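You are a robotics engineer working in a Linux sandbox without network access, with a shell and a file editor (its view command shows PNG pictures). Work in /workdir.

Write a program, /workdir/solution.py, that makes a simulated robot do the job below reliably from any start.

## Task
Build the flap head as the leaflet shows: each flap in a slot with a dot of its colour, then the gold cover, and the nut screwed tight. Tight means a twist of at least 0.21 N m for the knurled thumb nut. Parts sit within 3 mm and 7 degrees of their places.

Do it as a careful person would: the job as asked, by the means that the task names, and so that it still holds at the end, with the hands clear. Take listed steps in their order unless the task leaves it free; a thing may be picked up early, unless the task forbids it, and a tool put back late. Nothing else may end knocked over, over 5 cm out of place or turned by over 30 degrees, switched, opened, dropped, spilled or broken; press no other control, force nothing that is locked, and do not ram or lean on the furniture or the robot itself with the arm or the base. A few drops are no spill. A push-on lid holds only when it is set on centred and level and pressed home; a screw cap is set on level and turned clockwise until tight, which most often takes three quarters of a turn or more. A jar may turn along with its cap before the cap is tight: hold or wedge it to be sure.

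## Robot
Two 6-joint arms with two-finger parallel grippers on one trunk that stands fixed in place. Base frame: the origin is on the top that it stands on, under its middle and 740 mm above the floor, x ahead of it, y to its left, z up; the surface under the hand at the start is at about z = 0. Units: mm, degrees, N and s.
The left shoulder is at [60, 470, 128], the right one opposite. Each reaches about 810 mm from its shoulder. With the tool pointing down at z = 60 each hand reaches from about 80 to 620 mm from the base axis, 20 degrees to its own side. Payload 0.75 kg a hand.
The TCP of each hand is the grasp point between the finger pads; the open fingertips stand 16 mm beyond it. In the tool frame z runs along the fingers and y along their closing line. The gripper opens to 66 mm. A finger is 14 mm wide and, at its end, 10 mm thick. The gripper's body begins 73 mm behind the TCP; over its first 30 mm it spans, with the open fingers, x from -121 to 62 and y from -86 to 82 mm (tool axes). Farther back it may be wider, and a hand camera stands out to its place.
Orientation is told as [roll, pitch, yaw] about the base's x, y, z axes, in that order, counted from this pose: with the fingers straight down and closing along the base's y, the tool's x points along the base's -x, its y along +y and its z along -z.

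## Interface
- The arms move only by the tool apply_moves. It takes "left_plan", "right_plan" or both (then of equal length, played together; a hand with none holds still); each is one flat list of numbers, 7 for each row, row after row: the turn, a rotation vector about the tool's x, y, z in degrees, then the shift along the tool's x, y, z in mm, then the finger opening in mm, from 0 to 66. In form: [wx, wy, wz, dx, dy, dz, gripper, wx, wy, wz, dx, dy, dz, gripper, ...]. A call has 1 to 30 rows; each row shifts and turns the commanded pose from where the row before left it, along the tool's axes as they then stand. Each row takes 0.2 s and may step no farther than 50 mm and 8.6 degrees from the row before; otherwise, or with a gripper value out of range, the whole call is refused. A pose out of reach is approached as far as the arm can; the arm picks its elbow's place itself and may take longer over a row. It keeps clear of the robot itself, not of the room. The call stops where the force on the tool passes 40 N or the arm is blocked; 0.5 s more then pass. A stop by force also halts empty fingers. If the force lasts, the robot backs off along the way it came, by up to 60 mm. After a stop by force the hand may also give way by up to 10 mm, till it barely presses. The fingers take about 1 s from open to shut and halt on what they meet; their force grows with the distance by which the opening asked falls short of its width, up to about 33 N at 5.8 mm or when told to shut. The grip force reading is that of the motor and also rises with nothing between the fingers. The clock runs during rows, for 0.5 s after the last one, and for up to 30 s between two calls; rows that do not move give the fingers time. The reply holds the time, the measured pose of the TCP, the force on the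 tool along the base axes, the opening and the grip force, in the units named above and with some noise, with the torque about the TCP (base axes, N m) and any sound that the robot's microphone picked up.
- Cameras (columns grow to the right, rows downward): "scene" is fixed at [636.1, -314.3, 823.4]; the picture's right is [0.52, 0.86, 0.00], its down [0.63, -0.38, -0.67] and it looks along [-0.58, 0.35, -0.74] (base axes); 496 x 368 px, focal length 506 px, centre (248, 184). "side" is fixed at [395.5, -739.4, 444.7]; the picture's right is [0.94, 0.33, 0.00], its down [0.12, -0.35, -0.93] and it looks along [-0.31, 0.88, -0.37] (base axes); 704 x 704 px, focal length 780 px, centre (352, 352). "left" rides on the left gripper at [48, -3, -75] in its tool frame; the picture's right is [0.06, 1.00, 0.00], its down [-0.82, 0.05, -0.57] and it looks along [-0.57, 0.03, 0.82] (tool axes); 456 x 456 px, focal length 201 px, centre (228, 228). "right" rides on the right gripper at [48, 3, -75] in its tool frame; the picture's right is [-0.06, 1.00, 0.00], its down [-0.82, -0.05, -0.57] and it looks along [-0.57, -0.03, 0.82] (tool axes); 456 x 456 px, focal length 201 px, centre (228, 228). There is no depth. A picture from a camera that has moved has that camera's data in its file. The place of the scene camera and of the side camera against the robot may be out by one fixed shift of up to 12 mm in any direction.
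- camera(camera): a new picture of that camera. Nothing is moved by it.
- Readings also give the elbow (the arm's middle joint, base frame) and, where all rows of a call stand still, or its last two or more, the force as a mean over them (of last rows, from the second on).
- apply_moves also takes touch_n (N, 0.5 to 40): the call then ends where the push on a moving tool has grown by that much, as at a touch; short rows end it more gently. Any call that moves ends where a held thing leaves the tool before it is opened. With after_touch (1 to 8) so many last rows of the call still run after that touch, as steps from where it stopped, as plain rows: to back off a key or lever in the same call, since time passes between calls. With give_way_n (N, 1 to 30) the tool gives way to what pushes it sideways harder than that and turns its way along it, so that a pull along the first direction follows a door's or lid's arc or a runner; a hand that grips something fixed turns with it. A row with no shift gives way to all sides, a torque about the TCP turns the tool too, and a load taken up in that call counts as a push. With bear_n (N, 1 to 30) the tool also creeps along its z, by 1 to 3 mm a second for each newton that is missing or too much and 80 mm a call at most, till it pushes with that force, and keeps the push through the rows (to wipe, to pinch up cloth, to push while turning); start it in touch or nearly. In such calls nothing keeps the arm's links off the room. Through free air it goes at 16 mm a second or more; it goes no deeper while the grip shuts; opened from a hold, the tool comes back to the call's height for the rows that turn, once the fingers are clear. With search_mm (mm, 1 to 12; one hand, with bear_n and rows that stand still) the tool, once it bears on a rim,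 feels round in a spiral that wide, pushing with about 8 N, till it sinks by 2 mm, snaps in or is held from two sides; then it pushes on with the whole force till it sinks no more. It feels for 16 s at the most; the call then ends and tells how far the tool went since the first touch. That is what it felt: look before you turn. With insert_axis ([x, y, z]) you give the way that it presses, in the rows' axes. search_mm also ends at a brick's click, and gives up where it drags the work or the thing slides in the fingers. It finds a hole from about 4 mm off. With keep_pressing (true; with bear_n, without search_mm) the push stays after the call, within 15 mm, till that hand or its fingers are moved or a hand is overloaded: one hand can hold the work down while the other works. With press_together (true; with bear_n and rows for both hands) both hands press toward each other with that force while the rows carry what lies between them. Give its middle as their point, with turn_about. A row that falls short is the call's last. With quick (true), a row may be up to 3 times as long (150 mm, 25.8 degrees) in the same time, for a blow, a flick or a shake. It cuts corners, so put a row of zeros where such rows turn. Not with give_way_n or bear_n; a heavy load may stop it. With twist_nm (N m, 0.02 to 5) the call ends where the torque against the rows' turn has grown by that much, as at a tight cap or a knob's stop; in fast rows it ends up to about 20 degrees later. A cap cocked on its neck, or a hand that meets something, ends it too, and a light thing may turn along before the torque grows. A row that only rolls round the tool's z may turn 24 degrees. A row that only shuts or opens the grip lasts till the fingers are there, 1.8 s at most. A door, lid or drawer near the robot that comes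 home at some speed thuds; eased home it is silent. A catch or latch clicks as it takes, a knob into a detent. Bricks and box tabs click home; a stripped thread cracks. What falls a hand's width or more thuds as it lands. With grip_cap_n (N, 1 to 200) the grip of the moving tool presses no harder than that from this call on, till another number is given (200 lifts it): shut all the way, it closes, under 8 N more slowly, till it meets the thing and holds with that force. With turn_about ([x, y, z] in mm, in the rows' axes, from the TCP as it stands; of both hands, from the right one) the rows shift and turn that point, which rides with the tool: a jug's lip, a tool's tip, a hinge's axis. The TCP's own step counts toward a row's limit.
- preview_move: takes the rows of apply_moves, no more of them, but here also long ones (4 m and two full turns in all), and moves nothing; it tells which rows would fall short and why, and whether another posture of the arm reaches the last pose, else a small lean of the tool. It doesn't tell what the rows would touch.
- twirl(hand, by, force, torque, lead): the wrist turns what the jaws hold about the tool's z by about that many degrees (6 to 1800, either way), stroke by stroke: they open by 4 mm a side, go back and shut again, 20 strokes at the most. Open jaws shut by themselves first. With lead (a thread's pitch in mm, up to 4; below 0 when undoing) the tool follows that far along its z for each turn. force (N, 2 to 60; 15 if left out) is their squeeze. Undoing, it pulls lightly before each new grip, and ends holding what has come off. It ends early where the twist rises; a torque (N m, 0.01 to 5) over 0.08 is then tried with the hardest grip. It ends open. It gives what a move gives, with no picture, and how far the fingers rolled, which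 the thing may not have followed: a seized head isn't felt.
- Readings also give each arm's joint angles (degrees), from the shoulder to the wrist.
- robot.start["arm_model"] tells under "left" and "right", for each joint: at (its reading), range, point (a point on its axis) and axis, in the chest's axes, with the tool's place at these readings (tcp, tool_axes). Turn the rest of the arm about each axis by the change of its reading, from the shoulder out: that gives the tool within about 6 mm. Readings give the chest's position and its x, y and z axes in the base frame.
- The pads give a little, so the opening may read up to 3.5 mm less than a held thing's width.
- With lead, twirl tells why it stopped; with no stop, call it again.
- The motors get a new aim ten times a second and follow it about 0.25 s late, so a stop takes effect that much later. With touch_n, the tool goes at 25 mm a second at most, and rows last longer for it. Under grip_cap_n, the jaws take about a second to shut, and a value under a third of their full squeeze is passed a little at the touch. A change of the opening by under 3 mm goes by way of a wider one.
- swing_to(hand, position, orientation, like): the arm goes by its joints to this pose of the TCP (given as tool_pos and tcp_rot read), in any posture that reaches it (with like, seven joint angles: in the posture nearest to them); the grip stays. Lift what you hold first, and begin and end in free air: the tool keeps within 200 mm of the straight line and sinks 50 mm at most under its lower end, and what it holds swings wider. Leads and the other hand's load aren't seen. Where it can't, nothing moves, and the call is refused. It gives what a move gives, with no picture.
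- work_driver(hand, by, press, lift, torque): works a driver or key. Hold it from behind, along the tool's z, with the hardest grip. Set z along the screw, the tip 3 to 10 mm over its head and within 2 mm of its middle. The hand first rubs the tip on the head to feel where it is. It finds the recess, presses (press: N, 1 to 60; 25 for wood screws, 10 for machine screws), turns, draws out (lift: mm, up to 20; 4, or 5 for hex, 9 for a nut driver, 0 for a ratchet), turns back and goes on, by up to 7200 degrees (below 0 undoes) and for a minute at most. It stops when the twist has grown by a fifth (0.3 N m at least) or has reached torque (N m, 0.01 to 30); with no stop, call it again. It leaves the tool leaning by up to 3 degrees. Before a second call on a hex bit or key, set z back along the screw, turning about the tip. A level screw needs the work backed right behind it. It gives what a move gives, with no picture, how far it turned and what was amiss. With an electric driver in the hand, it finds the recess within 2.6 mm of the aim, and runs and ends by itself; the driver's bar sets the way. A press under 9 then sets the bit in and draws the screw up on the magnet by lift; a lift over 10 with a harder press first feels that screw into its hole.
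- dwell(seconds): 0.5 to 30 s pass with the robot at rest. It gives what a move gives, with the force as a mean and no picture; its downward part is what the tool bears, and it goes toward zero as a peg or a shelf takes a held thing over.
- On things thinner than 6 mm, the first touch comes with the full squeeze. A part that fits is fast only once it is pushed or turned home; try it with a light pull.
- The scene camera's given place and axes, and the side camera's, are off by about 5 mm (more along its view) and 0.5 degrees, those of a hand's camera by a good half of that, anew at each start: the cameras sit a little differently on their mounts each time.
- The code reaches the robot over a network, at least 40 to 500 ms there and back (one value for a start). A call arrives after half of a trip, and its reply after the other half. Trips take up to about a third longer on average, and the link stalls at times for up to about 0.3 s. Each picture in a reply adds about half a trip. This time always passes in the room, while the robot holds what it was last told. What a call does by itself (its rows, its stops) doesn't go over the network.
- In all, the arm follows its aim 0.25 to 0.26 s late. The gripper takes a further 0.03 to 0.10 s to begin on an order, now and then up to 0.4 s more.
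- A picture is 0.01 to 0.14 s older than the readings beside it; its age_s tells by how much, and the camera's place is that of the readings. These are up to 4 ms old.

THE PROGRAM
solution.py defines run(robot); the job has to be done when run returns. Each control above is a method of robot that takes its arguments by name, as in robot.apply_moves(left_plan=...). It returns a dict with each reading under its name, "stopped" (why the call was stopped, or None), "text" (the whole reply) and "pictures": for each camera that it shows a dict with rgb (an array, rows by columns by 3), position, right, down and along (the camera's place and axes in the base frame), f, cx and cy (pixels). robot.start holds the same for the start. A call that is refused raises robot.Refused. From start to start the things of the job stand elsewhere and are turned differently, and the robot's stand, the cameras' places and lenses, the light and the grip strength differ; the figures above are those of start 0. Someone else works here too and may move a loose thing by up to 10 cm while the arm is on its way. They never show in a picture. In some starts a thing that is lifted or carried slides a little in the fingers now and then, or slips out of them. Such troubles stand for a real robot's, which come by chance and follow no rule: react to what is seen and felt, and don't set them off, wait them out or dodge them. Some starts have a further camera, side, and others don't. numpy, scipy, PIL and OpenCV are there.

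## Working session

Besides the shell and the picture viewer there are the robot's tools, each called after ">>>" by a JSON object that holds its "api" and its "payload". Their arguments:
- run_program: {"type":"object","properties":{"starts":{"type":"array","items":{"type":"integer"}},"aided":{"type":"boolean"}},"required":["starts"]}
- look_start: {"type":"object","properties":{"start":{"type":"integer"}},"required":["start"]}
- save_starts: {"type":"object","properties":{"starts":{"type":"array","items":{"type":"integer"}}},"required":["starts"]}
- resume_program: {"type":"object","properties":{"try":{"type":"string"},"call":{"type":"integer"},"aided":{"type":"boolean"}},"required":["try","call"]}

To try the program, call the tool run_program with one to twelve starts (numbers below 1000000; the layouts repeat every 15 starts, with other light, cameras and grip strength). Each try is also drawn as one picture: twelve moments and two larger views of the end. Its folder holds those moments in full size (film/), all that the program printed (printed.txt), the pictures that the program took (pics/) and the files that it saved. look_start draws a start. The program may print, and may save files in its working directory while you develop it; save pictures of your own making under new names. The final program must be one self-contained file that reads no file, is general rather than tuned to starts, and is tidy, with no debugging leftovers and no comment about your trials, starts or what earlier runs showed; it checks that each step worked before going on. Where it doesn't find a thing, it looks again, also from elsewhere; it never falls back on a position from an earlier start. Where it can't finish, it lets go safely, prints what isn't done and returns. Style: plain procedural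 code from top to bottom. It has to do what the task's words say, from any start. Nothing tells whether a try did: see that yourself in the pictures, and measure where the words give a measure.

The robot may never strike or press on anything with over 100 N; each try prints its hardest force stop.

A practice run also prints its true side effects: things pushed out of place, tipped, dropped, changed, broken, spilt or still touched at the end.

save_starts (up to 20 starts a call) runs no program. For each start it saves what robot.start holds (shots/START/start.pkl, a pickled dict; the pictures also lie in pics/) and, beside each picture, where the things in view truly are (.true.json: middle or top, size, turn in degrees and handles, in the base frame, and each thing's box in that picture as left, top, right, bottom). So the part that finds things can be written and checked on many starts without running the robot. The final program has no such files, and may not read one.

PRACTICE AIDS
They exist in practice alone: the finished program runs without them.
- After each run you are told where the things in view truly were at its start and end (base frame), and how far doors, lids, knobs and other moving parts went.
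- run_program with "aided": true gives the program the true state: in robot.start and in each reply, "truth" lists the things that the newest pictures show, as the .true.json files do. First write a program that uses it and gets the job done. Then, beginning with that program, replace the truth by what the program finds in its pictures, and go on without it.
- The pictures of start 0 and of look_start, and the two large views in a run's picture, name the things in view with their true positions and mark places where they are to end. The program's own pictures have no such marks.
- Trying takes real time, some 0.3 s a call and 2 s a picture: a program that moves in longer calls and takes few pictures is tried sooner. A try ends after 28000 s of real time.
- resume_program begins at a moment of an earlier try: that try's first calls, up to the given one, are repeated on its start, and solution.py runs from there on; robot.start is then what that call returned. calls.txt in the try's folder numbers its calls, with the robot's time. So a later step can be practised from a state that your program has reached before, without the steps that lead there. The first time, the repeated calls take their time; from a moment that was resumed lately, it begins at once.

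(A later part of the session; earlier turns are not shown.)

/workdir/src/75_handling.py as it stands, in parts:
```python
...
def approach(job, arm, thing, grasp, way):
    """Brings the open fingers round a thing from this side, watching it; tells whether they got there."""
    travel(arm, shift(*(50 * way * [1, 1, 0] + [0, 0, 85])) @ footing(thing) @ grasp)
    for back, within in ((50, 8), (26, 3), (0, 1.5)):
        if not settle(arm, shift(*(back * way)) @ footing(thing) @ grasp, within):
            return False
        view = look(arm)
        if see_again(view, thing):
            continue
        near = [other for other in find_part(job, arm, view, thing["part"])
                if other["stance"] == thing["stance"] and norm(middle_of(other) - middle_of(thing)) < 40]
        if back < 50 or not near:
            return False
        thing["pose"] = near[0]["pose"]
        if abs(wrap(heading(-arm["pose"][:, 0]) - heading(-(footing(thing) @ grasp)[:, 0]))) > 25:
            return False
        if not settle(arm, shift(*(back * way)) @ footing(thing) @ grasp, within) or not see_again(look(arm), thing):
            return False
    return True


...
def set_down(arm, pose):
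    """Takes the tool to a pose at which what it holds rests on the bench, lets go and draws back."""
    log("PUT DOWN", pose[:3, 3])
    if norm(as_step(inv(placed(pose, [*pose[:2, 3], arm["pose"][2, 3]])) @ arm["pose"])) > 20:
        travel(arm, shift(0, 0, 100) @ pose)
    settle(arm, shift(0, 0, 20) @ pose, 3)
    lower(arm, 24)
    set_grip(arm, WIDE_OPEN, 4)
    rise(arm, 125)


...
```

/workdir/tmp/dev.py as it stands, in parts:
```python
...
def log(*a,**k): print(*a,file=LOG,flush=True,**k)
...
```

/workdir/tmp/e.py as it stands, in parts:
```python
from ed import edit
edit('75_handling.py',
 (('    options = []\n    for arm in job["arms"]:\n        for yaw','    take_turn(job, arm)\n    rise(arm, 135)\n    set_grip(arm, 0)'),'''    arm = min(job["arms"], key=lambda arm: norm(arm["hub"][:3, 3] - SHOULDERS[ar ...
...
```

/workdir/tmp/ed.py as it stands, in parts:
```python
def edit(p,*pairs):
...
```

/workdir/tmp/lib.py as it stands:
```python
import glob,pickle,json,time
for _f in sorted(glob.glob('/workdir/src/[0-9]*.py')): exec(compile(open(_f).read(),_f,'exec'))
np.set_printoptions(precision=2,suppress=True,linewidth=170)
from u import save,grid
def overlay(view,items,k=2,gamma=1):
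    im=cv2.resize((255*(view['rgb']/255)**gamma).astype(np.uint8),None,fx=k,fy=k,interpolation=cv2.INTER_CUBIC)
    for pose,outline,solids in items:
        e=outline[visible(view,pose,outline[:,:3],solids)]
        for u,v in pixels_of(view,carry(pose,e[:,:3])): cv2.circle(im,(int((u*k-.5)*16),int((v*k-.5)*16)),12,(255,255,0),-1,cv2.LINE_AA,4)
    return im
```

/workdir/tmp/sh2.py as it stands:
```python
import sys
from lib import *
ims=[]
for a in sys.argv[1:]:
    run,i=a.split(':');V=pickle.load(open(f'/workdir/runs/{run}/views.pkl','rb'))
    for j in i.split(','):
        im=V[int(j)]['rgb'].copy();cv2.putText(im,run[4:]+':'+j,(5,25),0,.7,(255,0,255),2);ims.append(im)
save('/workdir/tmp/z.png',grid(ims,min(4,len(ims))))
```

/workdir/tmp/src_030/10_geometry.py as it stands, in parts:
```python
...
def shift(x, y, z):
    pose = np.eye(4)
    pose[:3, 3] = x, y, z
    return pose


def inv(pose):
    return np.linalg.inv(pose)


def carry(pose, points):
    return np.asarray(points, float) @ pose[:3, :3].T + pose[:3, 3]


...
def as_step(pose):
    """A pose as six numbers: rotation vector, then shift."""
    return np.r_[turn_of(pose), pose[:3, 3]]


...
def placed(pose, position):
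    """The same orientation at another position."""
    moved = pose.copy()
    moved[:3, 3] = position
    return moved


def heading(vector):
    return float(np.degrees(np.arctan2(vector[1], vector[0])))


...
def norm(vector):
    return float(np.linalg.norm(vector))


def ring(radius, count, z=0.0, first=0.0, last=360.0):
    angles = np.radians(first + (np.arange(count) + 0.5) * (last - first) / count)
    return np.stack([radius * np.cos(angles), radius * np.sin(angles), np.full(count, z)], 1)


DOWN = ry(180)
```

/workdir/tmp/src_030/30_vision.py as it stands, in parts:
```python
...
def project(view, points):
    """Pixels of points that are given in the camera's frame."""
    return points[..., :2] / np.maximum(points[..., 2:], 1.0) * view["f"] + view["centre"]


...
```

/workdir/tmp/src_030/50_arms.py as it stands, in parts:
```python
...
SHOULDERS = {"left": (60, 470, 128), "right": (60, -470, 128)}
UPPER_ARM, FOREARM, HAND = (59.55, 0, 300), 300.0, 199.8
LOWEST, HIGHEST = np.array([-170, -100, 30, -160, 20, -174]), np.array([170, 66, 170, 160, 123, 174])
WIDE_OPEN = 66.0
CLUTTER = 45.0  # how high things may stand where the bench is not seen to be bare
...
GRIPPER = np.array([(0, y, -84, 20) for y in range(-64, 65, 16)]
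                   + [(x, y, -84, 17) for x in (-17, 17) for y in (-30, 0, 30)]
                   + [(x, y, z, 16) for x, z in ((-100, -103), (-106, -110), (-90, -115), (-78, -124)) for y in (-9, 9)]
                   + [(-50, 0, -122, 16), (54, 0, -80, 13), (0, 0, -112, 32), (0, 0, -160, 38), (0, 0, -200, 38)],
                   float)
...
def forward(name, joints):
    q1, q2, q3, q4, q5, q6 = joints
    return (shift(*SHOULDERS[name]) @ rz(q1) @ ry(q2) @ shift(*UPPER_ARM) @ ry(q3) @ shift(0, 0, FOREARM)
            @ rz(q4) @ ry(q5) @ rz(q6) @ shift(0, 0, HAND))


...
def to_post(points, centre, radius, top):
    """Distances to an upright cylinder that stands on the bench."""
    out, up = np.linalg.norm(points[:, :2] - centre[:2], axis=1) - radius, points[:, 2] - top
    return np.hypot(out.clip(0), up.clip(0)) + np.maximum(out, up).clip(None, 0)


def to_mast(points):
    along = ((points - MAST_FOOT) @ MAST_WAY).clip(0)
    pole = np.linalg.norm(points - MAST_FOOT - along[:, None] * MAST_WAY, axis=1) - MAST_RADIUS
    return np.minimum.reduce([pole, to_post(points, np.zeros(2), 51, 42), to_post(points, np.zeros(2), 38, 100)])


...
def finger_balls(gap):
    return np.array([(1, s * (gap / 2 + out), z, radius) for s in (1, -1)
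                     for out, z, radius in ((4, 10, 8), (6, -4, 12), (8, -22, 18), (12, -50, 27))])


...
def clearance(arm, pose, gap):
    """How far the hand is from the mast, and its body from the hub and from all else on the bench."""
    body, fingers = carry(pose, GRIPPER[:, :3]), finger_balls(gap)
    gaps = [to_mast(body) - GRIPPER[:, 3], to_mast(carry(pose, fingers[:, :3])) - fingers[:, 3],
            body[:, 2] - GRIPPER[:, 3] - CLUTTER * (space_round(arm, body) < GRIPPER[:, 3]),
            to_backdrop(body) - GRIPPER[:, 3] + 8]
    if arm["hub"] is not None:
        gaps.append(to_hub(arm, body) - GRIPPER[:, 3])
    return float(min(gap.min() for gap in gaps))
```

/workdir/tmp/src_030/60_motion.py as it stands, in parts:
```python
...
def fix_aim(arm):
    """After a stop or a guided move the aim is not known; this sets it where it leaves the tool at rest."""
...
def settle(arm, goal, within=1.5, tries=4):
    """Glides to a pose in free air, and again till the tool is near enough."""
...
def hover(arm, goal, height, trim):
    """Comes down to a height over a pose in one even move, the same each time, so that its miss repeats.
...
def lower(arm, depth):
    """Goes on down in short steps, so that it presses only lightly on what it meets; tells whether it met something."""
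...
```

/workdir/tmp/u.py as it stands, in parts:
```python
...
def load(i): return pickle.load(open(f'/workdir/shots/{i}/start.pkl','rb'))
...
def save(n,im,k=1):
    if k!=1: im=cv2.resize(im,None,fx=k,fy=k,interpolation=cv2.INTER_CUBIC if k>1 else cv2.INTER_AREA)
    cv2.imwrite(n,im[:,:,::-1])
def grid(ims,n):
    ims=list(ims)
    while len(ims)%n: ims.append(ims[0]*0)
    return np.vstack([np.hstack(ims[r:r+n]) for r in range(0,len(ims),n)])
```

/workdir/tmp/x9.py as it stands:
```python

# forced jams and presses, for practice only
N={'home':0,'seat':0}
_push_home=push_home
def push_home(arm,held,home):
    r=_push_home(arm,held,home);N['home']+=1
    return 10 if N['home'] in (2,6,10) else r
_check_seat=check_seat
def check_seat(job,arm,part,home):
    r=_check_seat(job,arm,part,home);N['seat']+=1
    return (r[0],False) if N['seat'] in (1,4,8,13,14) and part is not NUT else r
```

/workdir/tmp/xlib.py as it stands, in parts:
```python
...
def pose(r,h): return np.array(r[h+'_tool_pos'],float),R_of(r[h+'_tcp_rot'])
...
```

```bash
cd /workdir; sed -n 225,345p runs/032_start12/log.txt | cut -c1-170; cd tmp; python sh2.py 032_start12:98,99,102,112,116,117,129,131
```

```text
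      lower 11.8 [ -0.49   0.13 -10.41] 4.1
      lower 14.2 [ -0.8   -0.25 -13.79] 3.1
   land [-0.55 -0.33 -7.61] [0.4, 3.3, 3.1] None
   home [-0.61 -0.15  0.32] [0.8, 1.8, 6.2] None
      [view 89 t=697]   sits 0.92 [ 0.36  0.17 -0.52] True
      [view 90 t=702]seek blue flap right [('upright', 0.67, array([ 153.15, -209.51,   21.76])), ('upright', 0.53, array([  78.95, -180.47,   20.48]))]
SLOT 5 blue flap [ 153.15 -209.51   21.76] cost 0.05 [  0. -10.   0.]
      [view 91 t=709]   pick 0.89 [-0.34  0.44 -1.8   3.11  1.3   1.08]
      [view 92 t=712]   pick 0.92 [ 0.55 -0.14  0.32 -0.32  0.07  0.51]
      [view 93 t=715]   pick 0.87 [-0.25  0.01  0.01 -0.02  0.3   0.43]
   gap 10.7 32.9 [-0.49  0.12  0.13  0.18 -0.84  0.28] 35.549252849736206
      [view 94 t=720]   held [ 0.2  -0.48 -0.13  0.26  0.11  0.45] 10.7
      [view 95 t=724]   hub 1.0 [-0.48  0.89 -0.15 -2.31  1.22 -0.18] [ 0.34  0.16 -0.02 -0.13  0.09  0.13]
      [view 96 t=727]   hub 0.98 [ 0.01 -0.11  0.07  0.18 -0.49  0.13] [-0.12 -0.35 -0.03 -0.1  -0.02  0.23]
   hover [ 1.1  -0.57  4.29]
   hover [0.16 0.14 5.36]
      lower 2.2 [ 0.1   0.24 -2.12] 3.1
      lower 4.5 [-0.    0.22 -4.  ] 3.1
      lower 6.7 [-0.01  0.09 -6.31] 3.4
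      lower 8.9 [-0.31  0.05 -9.02] 3.9
      lower 11.1 [  0.05  -0.06 -11.29] 3.7
      lower 13.4 [ -0.24  -0.16 -13.8 ] 3.7
   land [-0.11 -0.02 -8.46] [-0.1, 0.6, 3.7] None
   home [-0.01 -0.46  0.51] [0.2, 1.0, 6.9] None
   free 5 0.13384770638787227
PUT DOWN [   0.   -204.     28.55]
      lower 2.4 [-1.03  1.5   0.27] 1.0
      [view 97 t=762]seek blue flap right [('lying', 0.52, array([ -13.92, -214.61,    8.57]))]
   low grasp [  0.05   0.   270.     0.  ]
STAND UP [ -13.92 -214.61    8.57] 0.004615048543163555 True
      [view 98 t=768]   pick 0.93 [ 0.39 -0.59 -0.14  4.37 -1.67 -0.61]
      [view 99 t=771]   pick 0.85 [ 0.08  0.18 -0.08 -0.11 -0.08 -0.51]
      [view 100 t=774]   pick 0.84 [ 0.25 -0.08 -0.08 -0.13 -0.02 -0.46]
   gap 42.0 33.0 [ 0.4  -0.03 -0.1  -0.07  0.39 -0.  ] 18.269358823893015
   free 24 0.2528835342338379
PUT DOWN [ 168.   -300.     17.97]
      lower 2.4 [-0.2  -0.38 -1.14] 2.3
      lower 4.8 [-0.03 -0.3  -2.62] 3.3
      [view 101 t=798]seek blue flap right []
      [view 102 t=802]seek blue flap right [('lying', 0.83, array([ 177.38, -289.08,    9.71])), ('upright', 0.48, array([  78.6 , -179.09,   22.43]))]
SLOT 5 blue flap [  78.6  -179.09   22.43] cost 0.05 [  0. -10.   0.]
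      [view 103 t=810]   pick 0.9 [ 0.97 -0.88  0.14  0.87  1.75  2.72]
      [view 104 t=813]   pick 0.97 [ 0.07 -0.01 -0.07 -0.08 -0.02 -0.2 ]
      [view 105 t=816]   pick 0.89 [ 0.21  0.47  0.54  0.36  0.44 -0.88]
   gap 10.7 33.2 [-0.22 -0.14  0.45 -0.21  0.15 -0.39] 36.45676899955538
      [view 106 t=821]   held [ 0.35 -0.32 -0.27  0.93  0.32  0.22] 10.7
      [view 107 t=825]   hub 0.98 [-0.14  0.17 -0.06  0.05  0.38 -0.42] [ 0.03 -0.04 -0.19 -0.26  0.06  0.58]
      [view 108 t=829]   hub 0.98 [ 0.12 -0.07  0.03 -0.02 -0.46  0.41] [-0.07 -0.43 -0.11 -0.1  -0.03  0.14]
   hover [-0.98  0.41  5.99]
   hover [-1.15  0.82  6.  ]
   hover [-0.55  0.29  6.31]
   hover [ 0.89 -0.4   5.78]
   hover [-0.1  -0.02  5.85]
      lower 2.3 [-0.12  0.05 -3.1 ] 3.4
      lower 4.6 [ 0.08  0.53 -5.01] 4.0
      lower 6.9 [-0.02  0.04 -6.72] 3.5
      lower 9.2 [-0.14 -0.08 -8.7 ] 4.0
      lower 11.5 [ -0.06  -0.43 -12.41] 1.9
      lower 13.8 [ -0.26  -0.07 -14.  ] 3.6
   land [-0.39 -0.14 -8.18] [-0.1, 1.6, 3.6] None
   home [ 0.23 -0.21  0.79] [0.7, 2.3, 9.2] None
      [view 109 t=855]   sits 0.8 [ 0.33  0.11 -0.23] True
      [view 110 t=862]seek blue flap right []
      [view 111 t=865]seek blue flap right [('lying', 0.7, array([ 177.58, -291.11,    8.99]))]
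STAND UP [ 177.58 -291.11    8.99] 0.37657802484500885 0
      [view 112 t=872]   pick 0.9 [ 0.11 -0.22  0.55 -2.33 -4.52 -1.84]
      [view 113 t=874]   pick 0.92 [-0.01  0.06 -0.04 -0.27 -0.14 -0.53]
      [view 114 t=878]   pick 0.82 [ 0.43 -0.07  0.17 -0.34 -0.28 -0.7 ]
   gap 41.5 32.8 [ 0.79 -0.19  0.65  0.77 -0.99 -1.07] 16.633699321907102
   free 34 0.26382781603898053
PUT DOWN [   0.   -324.     25.78]
      lower 2.4 [-0.46  0.82 -2.2 ] 1.6
      lower 4.8 [-0.64  1.6  -4.29] 2.4
      lower 7.2 [-0.99  2.24 -6.29] 1.6
      lower 9.6 [-1.01  2.92 -9.08] 3.2
      lower 12.0 [ -1.28   3.7  -11.37] 3.1
      lower 14.4 [ -1.29   4.08 -13.5 ] 2.4
      lower 16.8 [ -1.47   4.46 -16.17] 2.8
      lower 19.2 [ -1.56   4.57 -18.  ] 3.0
      lower 21.6 [ -1.61   5.   -20.01] 6.4
      lower 24.0 [ -1.7    4.72 -20.58] 11.7
      [view 115 t=912]seek blue flap right [('upright', 0.75, array([   8.29, -337.67,   15.86]))]
SLOT 8 blue flap [   8.29 -337.67   15.86] cost 0.02 [ 0. -5.  0.]
      [view 116 t=922]   pick 0.84 [-1.31  0.63  0.03 -3.86  1.38  1.8 ]
      [view 117 t=930]   pick 0.0 [ 0.  0. -0. -0.  0.  0.]
      [view 118 t=939]seek blue flap right []
      [view 119 t=944]seek blue flap right []
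      [view 120 t=951]seek blue flap left []
      [view 121 t=956]seek blue flap left []
      [view 122 t=960]seek blue flap left [('lying', 0.54, array([138.53,  42.8 ,  11.  ]))]
   low grasp [10.23  9.57  0.   45.  ]
STAND UP [138.53  42.8   11.  ] 9.572297200053216 True
      [view 123 t=964]seek blue flap left []
      [view 124 t=968]seek blue flap left [('upright', 0.51, array([145.68,  48.53,  21.64]))]
SLOT 8 blue flap [145.68  48.53  21.64] cost 0.11 [  0. -15.   0.]
      [view 125 t=975]   pick 0.25 [-0.  0.  0.  0.  0.  0.]
      [view 126 t=986]seek blue flap left []
      [view 127 t=990]seek blue flap left []
      [view 128 t=997]seek blue flap right [('upright', 0.45, array([  10.75, -339.06,   20.86]))]
SLOT 8 blue flap [  10.75 -339.06   20.86] cost 0.32 [ 0. -5.  0.]
      [view 129 t=1011]   pick 0.53 [ 0.  0. -0.  0.  0.  0.]
      [view 130 t=1021]seek blue flap right [('upright', 0.5, array([   9.54, -336.68,   16.94]))]
SLOT 8 blue flap [   9.54 -336.68   16.94] cost 0.62 [ 0. -5.  0.]
      [view 131 t=1042]   pick 0.0 [0. 0. 0. 0. 0. 0.]
      [view 132 t=1051]seek blue flap right [('upright', 0.48, array([   6.36, -336.91,   17.79]))]
SLOT 8 blue flap [   6.36 -336.91   17.79] cost 0.92 [ 0. -5.  0.]
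      [view 133 t=1075]   pick 0.0 [-0.  0. -0.  0.  0.  0.]
      [view 134 t=1086]seek blue flap right [('upright', 0.65, array([   8.99, -335.39,   17.99]))]
SLOT 8 blue flap [   8.99 -335.39   17.99] cost 1.22 [ 0. -5.  0.]
      [view 135 t=1106]   pick 0.0 [-0.  0. -0.  0.  0.  0.]
      [view 136 t=1113]seek blue flap right []
      [view 137 t=1117]seek blue flap right [('upright', 0.47, array([   3.57, -338.55,   19.67]))]
SLOT 8 blue flap [   3.57 -338.55   19.67] cost 1.52 [ 0. -5.  0.]
      [view 138 t=1158]   pick 0.0 [-0. -0.  0. -0. -0.  0.]
      [view 139 t=1170]seek blue flap right [('upright', 0.48, array([   1.51, -338.21,   18.77]))]
SLOT 8 blue flap [   1.51 -338.21   18.77] cost 1.82 [ 0. -5.  0.]
      [view 140 t=1213]   pick 0.0 [-0.  0. -0.  0.  0.  0.]
```

View /workdir/tmp/z.png

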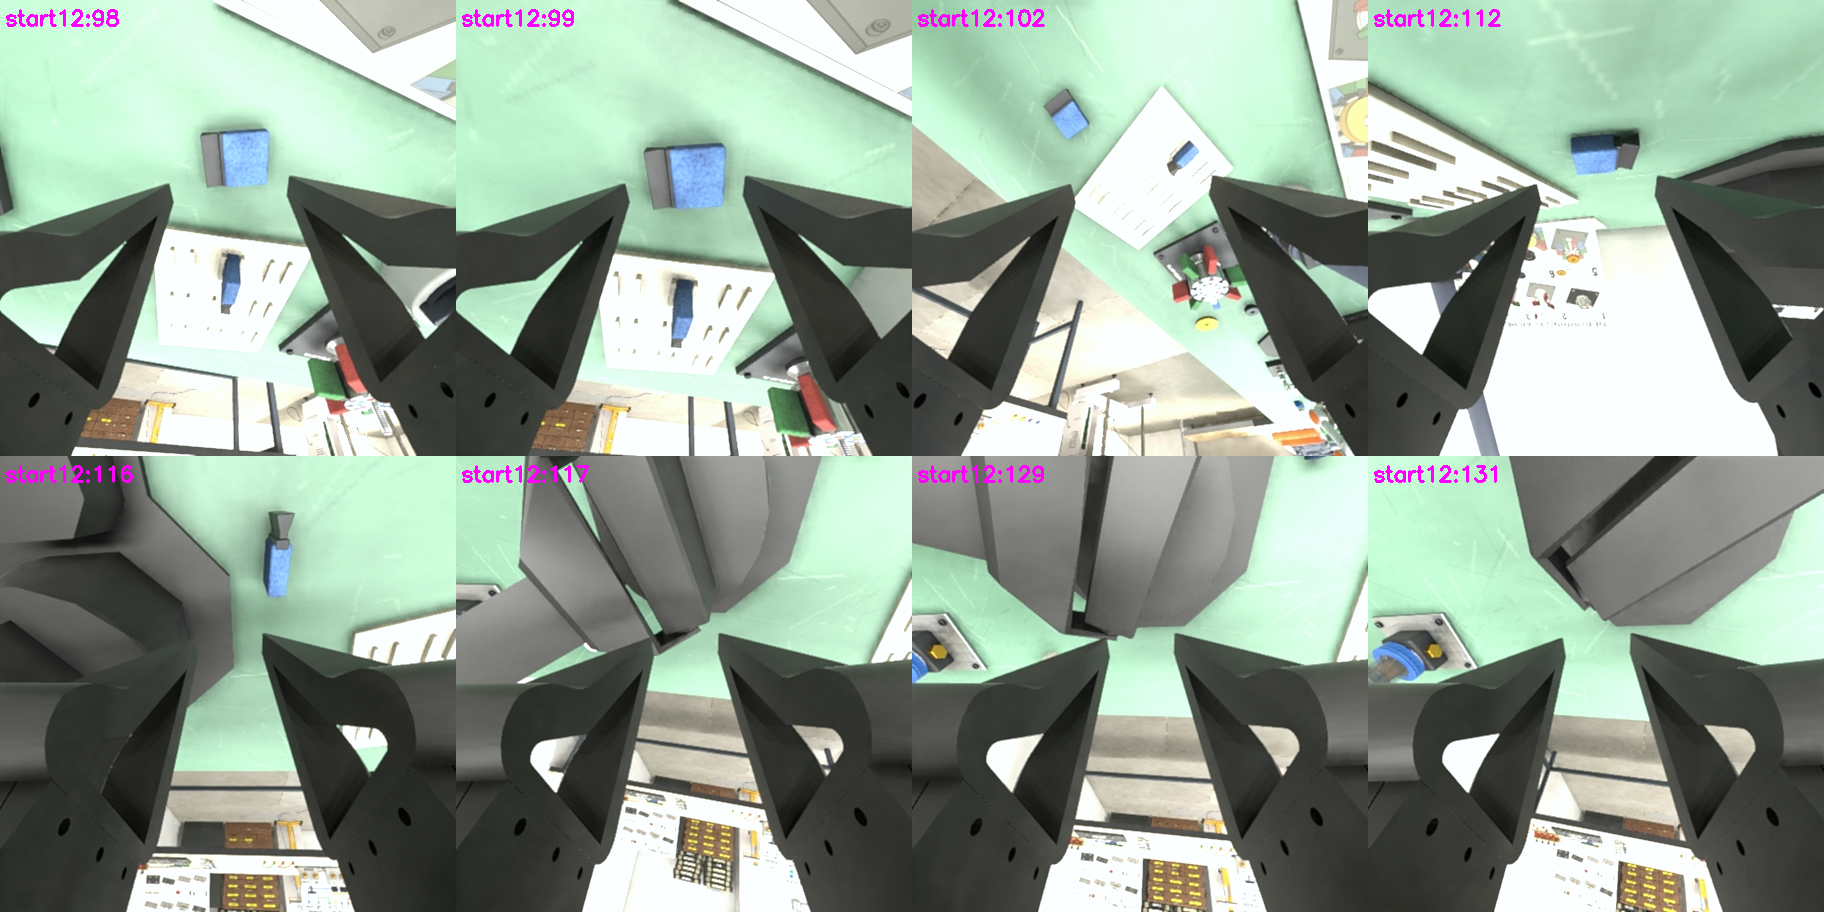

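```bash
cd /workdir/tmp; cat > t1.py <<'E'
from lib import *
V=pickle.load(open('/workdir/runs/032_start12/views.pkl','rb'))
ims=[]
for i in (116,117,129,131):
    v=V[i];print(i,as_step(inv(DOWN)@placed(v['tool'],[0,0,0]))[:3],heading(-v['tool'][:,0]),v['tool'][:3,3],v['joints'],v['camera'][:3,3])
    im=cv2.resize(v['rgb'],None,fx=1,fy=1)
    for r,z,c in ((100,0,(255,0,0)),(80,0,(255,255,0)),(50,60,(0,255,255)),(50,128,(255,0,255))):
        P=ring(r,72,z)+[60,-470,0];L=carry(inv(v['camera']),P)
        for u,w in project(v,L[L[:,2]>10]): cv2.circle(im,(int(u),int(w)),1,c,-1)
    ims.append(im)
save('z.png',grid(ims,4))
E
python t1.py
```

```text
116 [ 1.87 -6.5  -1.66] 1.7695589171058481 [  23.95 -365.85  104.89] [118.04 -43.78 149.31  -4.9   77.19 117.28] [ -28.73 -362.88  173.19]
117 [ 10.59 -13.22  -3.27] 4.55711473476152 [  79.13 -442.84  193.82] [113.71 -59.56 138.89  -8.89 113.32 107.4 ] [  18.58 -431.29  254.23]
129 [ 6.41 -6.3  -0.86] 1.2142288951963898 [  91.57 -460.34  186.03] [ 73.28 -67.81 140.62  -8.32 109.3   69.41] [  39.14 -451.06  253.96]
131 [11.59 -6.13  1.51] -0.8827276183768846 [  96.77 -499.48  173.37] [ 33.98 -72.22 144.11 -13.62 107.23  30.92] [  44.93 -481.86  240.09]
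```

View /workdir/tmp/z.png

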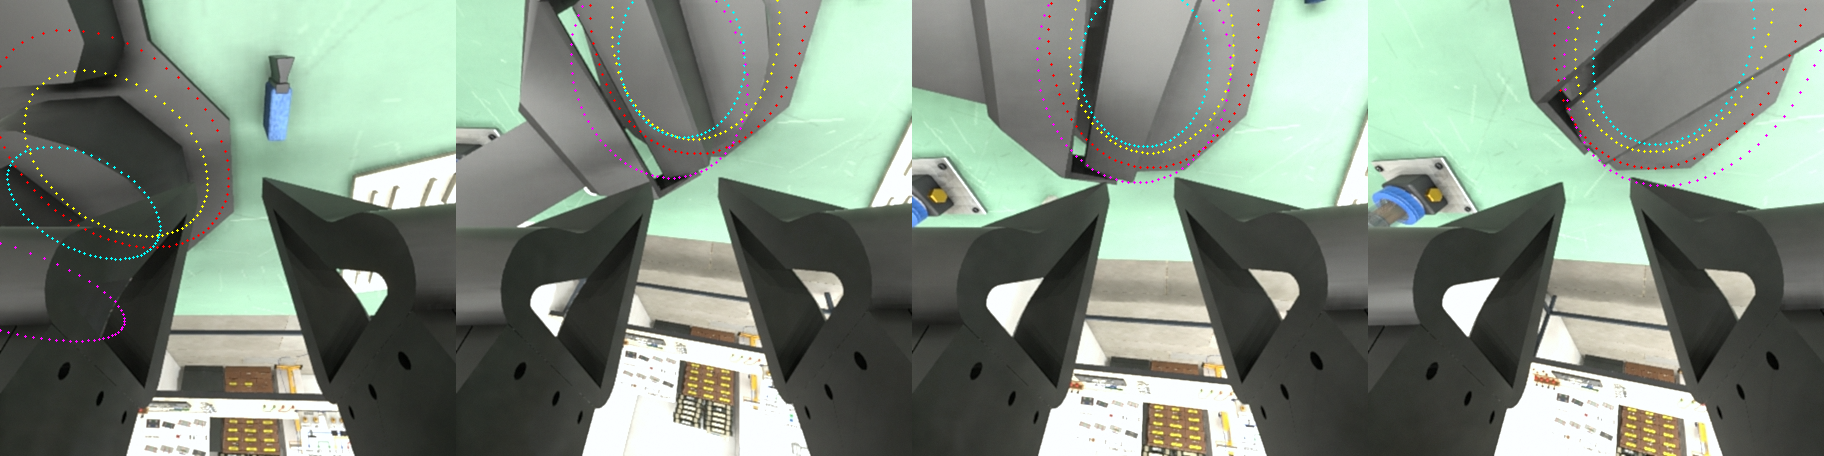

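View /workdir/runs/032_start12/film.png

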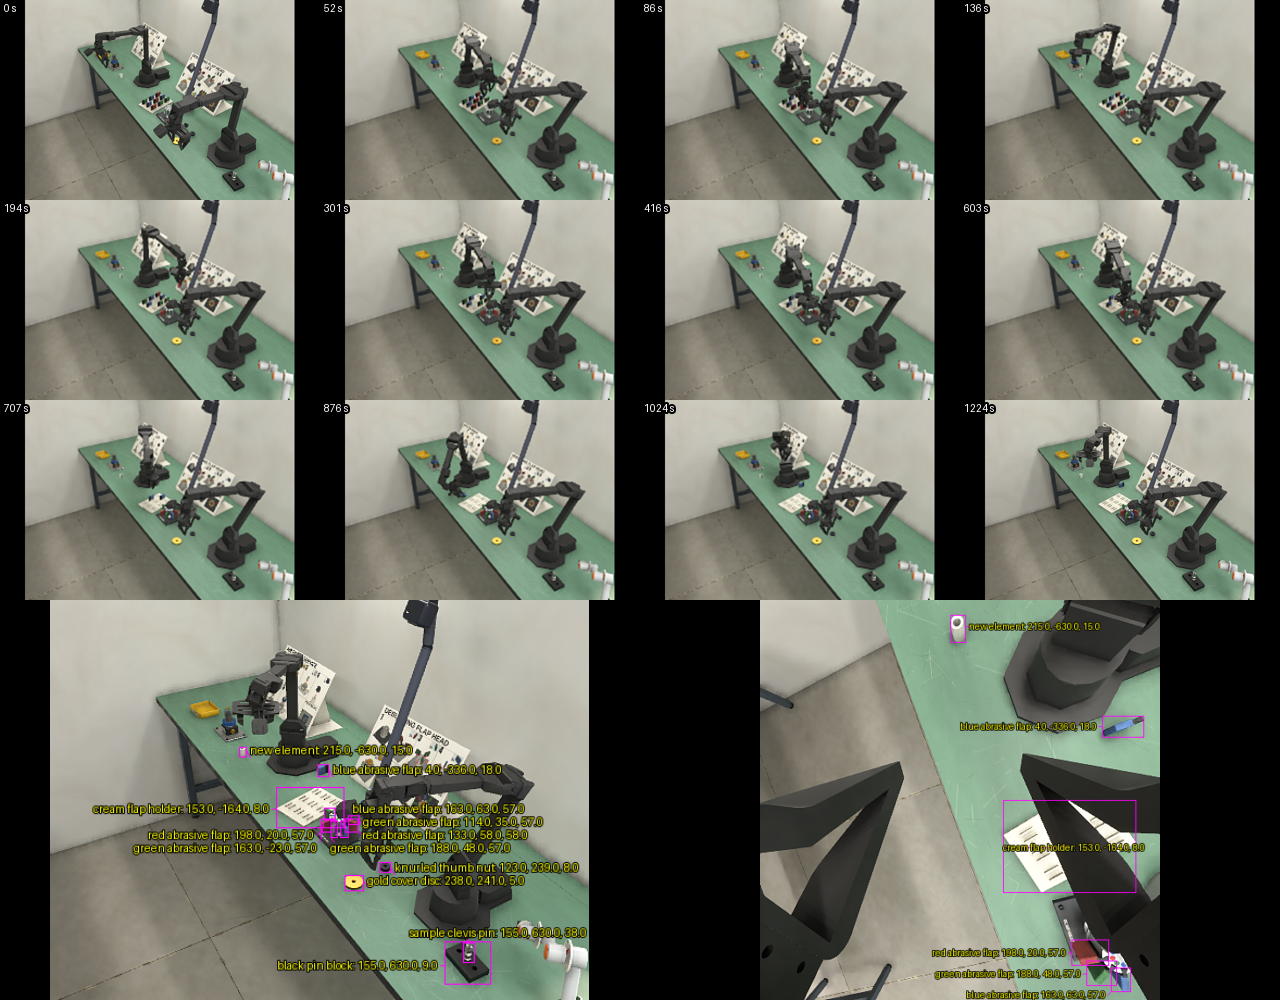

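```bash
cd /workdir/tmp; cat > e1.py <<'E'
from ed import edit
edit('50_arms.py',
 ('''    """How far the hand is from the mast, and its body from the hub and from all else on the bench."""
    body, fingers = carry(pose, GRIPPER[:, :3]), finger_balls(gap)
    gaps = [to_mast(body) - GRIPPER[:, 3], to_mast(carry(pose, fingers[:, :3])) - fingers[:, 3],
''','''    """How far the hand is from the mast and the arm's foot, and its body from the hub and all else on the bench."""
    balls = np.vstack([GRIPPER, finger_balls(gap)])
    hand = carry(pose, balls[:, :3])
    body = hand[:len(GRIPPER)]
    gaps = [np.minimum(to_mast(hand), to_post(hand, SHOULDERS[arm["name"]], FOOT_RADIUS, FOOT_TOP)) - balls[:, 3],
'''),
 ('''UPPER_ARM, FOREARM, HAND = (59.55, 0, 300), 300.0, 199.8
''','''UPPER_ARM, FOREARM, HAND = (59.55, 0, 300), 300.0, 199.8
FOOT_RADIUS, FOOT_TOP = 85.0, 190.0
'''))
edit('60_motion.py',
 ('''            return False
    arm["aim"] = start
    return True
''','''            return False
    miss = as_step(inv(forward(name, start)) @ forward(name, arm["joints"]))
    if norm(miss[3:]) > 22 or norm(miss[:3]) > 10: log("   MISS", miss)
    if norm(miss[3:]) > 40:
        fix_aim(arm)
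        return False
    arm["aim"] = start
    return True
'''))
edit('75_handling.py',
 ('''    settle(arm, shift(0, 0, 20) @ pose, 3)
    lower(arm, 24)
''','''    hover(arm, pose, 16, np.zeros(6))
    for _ in range(2):
        if not lower(arm, arm["pose"][2, 3] - pose[2, 3] + 4) or arm["pose"][2, 3] < pose[2, 3] + 4:
            break
'''))
E
python e1.py; cd ..; tmp/build.sh tmp/dev.py tmp/x9.py
```

```text
1880 solution.py
```

>>> {"api": "run_program", "payload": {"starts": [12,1,2,9]}}

```text
start 12: the program ran to its end; ended at 1539 s after 881 calls; force stops 0; side effects: none; picture: runs/033_start12/film.png
truly, at the start (base frame, mm): red abrasive flap middle [152.0, -162.0, 26.0], turned -167.0 degrees; green abrasive flap middle [225.0, -192.0, 26.0], turned -167.0 degrees; blue abrasive flap middle [90.0, -177.0, 26.0], turned -167.0 degrees; red abrasive flap middle [204.0, -102.0, 26.0], turned -167.0 degrees; green abrasive flap middle [142.0, -117.0, 26.0], turned -167.0 degrees; blue abrasive flap middle [163.0, -207.0, 26.0], turned -167.0 degrees; red abrasive flap middle [101.0, -221.0, 26.0], turned -167.0 degrees; green abrasive flap middle [79.0, -132.0, 26.0], turned -167.0 degrees; blue abrasive flap middle [215.0, -147.0, 26.0], turned -167.0 degrees; gold cover disc middle [238.0, 241.0, 5.0], turned 113.0 degrees; knurled thumb nut middle [123.0, 239.0, 8.0], turned 85.0 degrees; sample clevis pin middle [155.0, 630.0, 38.0], turned 110.0 degrees; new element middle [215.0, -630.0, 15.0], turned 90.0 degrees; black pin block middle [155.0, 630.0, 9.0], turned 86.0 degrees
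truly, at the end (base frame, mm): red abrasive flap middle [198.0, 20.0, 57.0], turned 0.0 degrees; green abrasive flap middle [188.0, 48.0, 57.0], turned 40.0 degrees; blue abrasive flap middle [188.0, -8.0, 57.0], turned -40.0 degrees; red abrasive flap middle [133.0, -17.0, 57.0], turned -120.0 degrees; green abrasive flap middle [162.0, -23.0, 57.0], turned -80.0 degrees; blue abrasive flap middle [163.0, 63.0, 58.0], turned 80.0 degrees; red abrasive flap middle [133.0, 57.0, 57.0], turned 120.0 degrees; green abrasive flap middle [114.0, 35.0, 57.0], turned 160.0 degrees; blue abrasive flap middle [114.0, 5.0, 57.0], turned -160.0 degrees; gold cover disc middle [156.0, 19.0, 81.0], turned 46.0 degrees; knurled thumb nut middle [155.0, 20.0, 93.0], turned 64.0 degrees; sample clevis pin middle [155.0, 630.0, 38.0], turned 110.0 degrees; new element middle [215.0, -630.0, 15.0], turned 90.0 degrees; black pin block middle [155.0, 630.0, 9.0], turned 86.0 degrees; cream flap holder middle [152.0, -162.0, 8.0], turned 103.0 degrees
The flap head is built and its nut is tight.

start 1: the program ran to its end; ended at 1631 s after 867 calls; force stops 0; side effects: none; picture: runs/033_start1/film.png
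truly, at the start (base frame, mm): red abrasive flap middle [91.0, -159.0, 26.0], turned -167.0 degrees; green abrasive flap middle [164.0, -189.0, 26.0], turned -167.0 degrees; blue abrasive flap middle [29.0, -173.0, 26.0], turned -167.0 degrees; red abrasive flap middle [143.0, -99.0, 26.0], turned -167.0 degrees; green abrasive flap middle [81.0, -114.0, 26.0], turned -167.0 degrees; blue abrasive flap middle [102.0, -204.0, 26.0], turned -167.0 degrees; red abrasive flap middle [40.0, -218.0, 26.0], turned -167.0 degrees; green abrasive flap middle [19.0, -129.0, 26.0], turned -167.0 degrees; blue abrasive flap middle [154.0, -144.0, 26.0], turned -167.0 degrees; gold cover disc middle [232.0, 252.0, 5.0], turned 121.0 degrees; knurled thumb nut middle [43.0, 215.0, 8.0], turned 117.0 degrees; new element middle [215.0, -580.0, 15.0], turned 90.0 degrees; sample clevis pin middle [155.0, 680.0, 38.0], turned 110.0 degrees; black pin block middle [155.0, 680.0, 9.0], turned 86.0 degrees
truly, at the end (base frame, mm): red abrasive flap middle [198.0, 70.0, 57.0], turned 0.0 degrees; green abrasive flap middle [188.0, 98.0, 57.0], turned 40.0 degrees; blue abrasive flap middle [162.0, 113.0, 57.0], turned 80.0 degrees; red abrasive flap middle [133.0, 33.0, 57.0], turned -120.0 degrees; green abrasive flap middle [114.0, 85.0, 57.0], turned 160.0 degrees; blue abrasive flap middle [114.0, 55.0, 57.0], turned -160.0 degrees; red abrasive flap middle [133.0, 108.0, 58.0], turned 120.0 degrees; green abrasive flap middle [163.0, 27.0, 57.0], turned -80.0 degrees; blue abrasive flap middle [188.0, 42.0, 57.0], turned -40.0 degrees; gold cover disc middle [156.0, 70.0, 81.0], turned 103.0 degrees; knurled thumb nut middle [155.0, 70.0, 93.0], turned 121.0 degrees; new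 element middle [215.0, -580.0, 15.0], turned 90.0 degrees; sample clevis pin middle [155.0, 680.0, 38.0], turned 110.0 degrees; cream flap holder middle [92.0, -159.0, 8.0], turned 103.0 degrees; black pin block middle [155.0, 680.0, 9.0], turned 86.0 degrees; clear filter bowl middle [185.0, -780.0, 92.0], turned 90.0 degrees
The flap head is built and its nut is tight.

start 2: the program ran to its end; ended at 1913 s after 902 calls; force stops 1, the hardest at 40 N; side effects: flap nut on the floor; picture: runs/033_start2/film.png
truly, at the start (base frame, mm): red abrasive flap middle [63.0, -186.0, 26.0], turned -169.0 degrees; green abrasive flap middle [135.0, -219.0, 26.0], turned -169.0 degrees; blue abrasive flap middle [0.0, -198.0, 26.0], turned -169.0 degrees; red abrasive flap middle [118.0, -129.0, 26.0], turned -169.0 degrees; green abrasive flap middle [55.0, -141.0, 26.0], turned -169.0 degrees; blue abrasive flap middle [72.0, -231.0, 26.0], turned -169.0 degrees; red abrasive flap middle [9.0, -243.0, 26.0], turned -169.0 degrees; green abrasive flap middle [-8.0, -153.0, 26.0], turned -169.0 degrees; blue abrasive flap middle [126.0, -174.0, 26.0], turned -169.0 degrees; gold cover disc middle [261.0, 134.0, 5.0], turned 55.0 degrees; knurled thumb nut middle [136.0, 215.0, 8.0], turned 60.0 degrees; sample clevis pin middle [155.0, 630.0, 38.0], turned 110.0 degrees; black pin block middle [155.0, 630.0, 9.0], turned 86.0 degrees; new element middle [215.0, -630.0, 15.0], turned 90.0 degrees
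truly, at the end (base frame, mm): red abrasive flap middle [198.0, 20.0, 57.0], turned 0.0 degrees; green abrasive flap middle [188.0, 48.0, 57.0], turned 40.0 degrees; blue abrasive flap middle [188.0, -8.0, 57.0], turned -40.0 degrees; red abrasive flap middle [133.0, 58.0, 57.0], turned 120.0 degrees; green abrasive flap middle [114.0, 35.0, 58.0], turned 160.0 degrees; blue abrasive flap middle [162.0, 63.0, 57.0], turned 80.0 degrees; red abrasive flap middle [133.0, -18.0, 57.0], turned -120.0 degrees; green abrasive flap middle [162.0, -23.0, 57.0], turned -80.0 degrees; blue abrasive flap middle [114.0, 5.0, 57.0], turned -160.0 degrees; gold cover disc middle [156.0, 20.0, 81.0], turned 69.0 degrees; knurled thumb nut middle [204.0, -425.0, -732.0], turned 47.0 degrees; sample clevis pin middle [155.0, 630.0, 38.0], turned 110.0 degrees; new element middle [215.0, -630.0, 15.0], turned 90.0 degrees; black pin block middle [155.0, 630.0, 9.0], turned 86.0 degrees; cream flap holder middle [64.0, -187.0, 8.0], turned 101.0 degrees
Not done: the nut.

start 9: the program ran to its end; ended at 1578 s after 933 calls; force stops 0; side effects: none; picture: runs/033_start9/film.png
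truly, at the start (base frame, mm): red abrasive flap middle [91.0, -163.0, 26.0], turned 159.0 degrees; green abrasive flap middle [135.0, -229.0, 26.0], turned 159.0 degrees; blue abrasive flap middle [32.0, -140.0, 26.0], turned 159.0 degrees; red abrasive flap middle [168.0, -143.0, 26.0], turned 159.0 degrees; green abrasive flap middle [108.0, -120.0, 26.0], turned 159.0 degrees; blue abrasive flap middle [75.0, -206.0, 26.0], turned 159.0 degrees; red abrasive flap middle [15.0, -183.0, 26.0], turned 159.0 degrees; green abrasive flap middle [48.0, -97.0, 26.0], turned 159.0 degrees; blue abrasive flap middle [151.0, -186.0, 26.0], turned 159.0 degrees; gold cover disc middle [106.0, 297.0, 5.0], turned 73.0 degrees; knurled thumb nut middle [68.0, 224.0, 8.0], turned 120.0 degrees; new element middle [165.0, -580.0, 15.0], turned 90.0 degrees; sample clevis pin middle [105.0, 680.0, 38.0], turned 110.0 degrees
truly, at the end (base frame, mm): red abrasive flap middle [83.0, 107.0, 57.0], turned 120.0 degrees; green abrasive flap middle [138.0, 98.0, 57.0], turned 40.0 degrees; blue abrasive flap middle [64.0, 55.0, 57.0], turned -160.0 degrees; red abrasive flap middle [83.0, 33.0, 57.0], turned -120.0 degrees; green abrasive flap middle [64.0, 85.0, 57.0], turned 160.0 degrees; blue abrasive flap middle [138.0, 42.0, 57.0], turned -40.0 degrees; red abrasive flap middle [148.0, 70.0, 57.0], turned 0.0 degrees; green abrasive flap middle [113.0, 27.0, 57.0], turned -80.0 degrees; blue abrasive flap middle [112.0, 113.0, 57.0], turned 80.0 degrees; gold cover disc middle [106.0, 69.0, 81.0], turned 83.0 degrees; knurled thumb nut middle [105.0, 70.0, 93.0], turned 97.0 degrees; new element middle [165.0, -580.0, 15.0], turned 90.0 degrees; cream flap holder middle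 [91.0, -165.0, 8.0], turned 69.0 degrees; black pin block middle [105.0, 680.0, 9.0], turned 86.0 degrees; clear filter bowl middle [135.0, -780.0, 92.0], turned 90.0 degrees
The flap head is built and its nut is tight.
```

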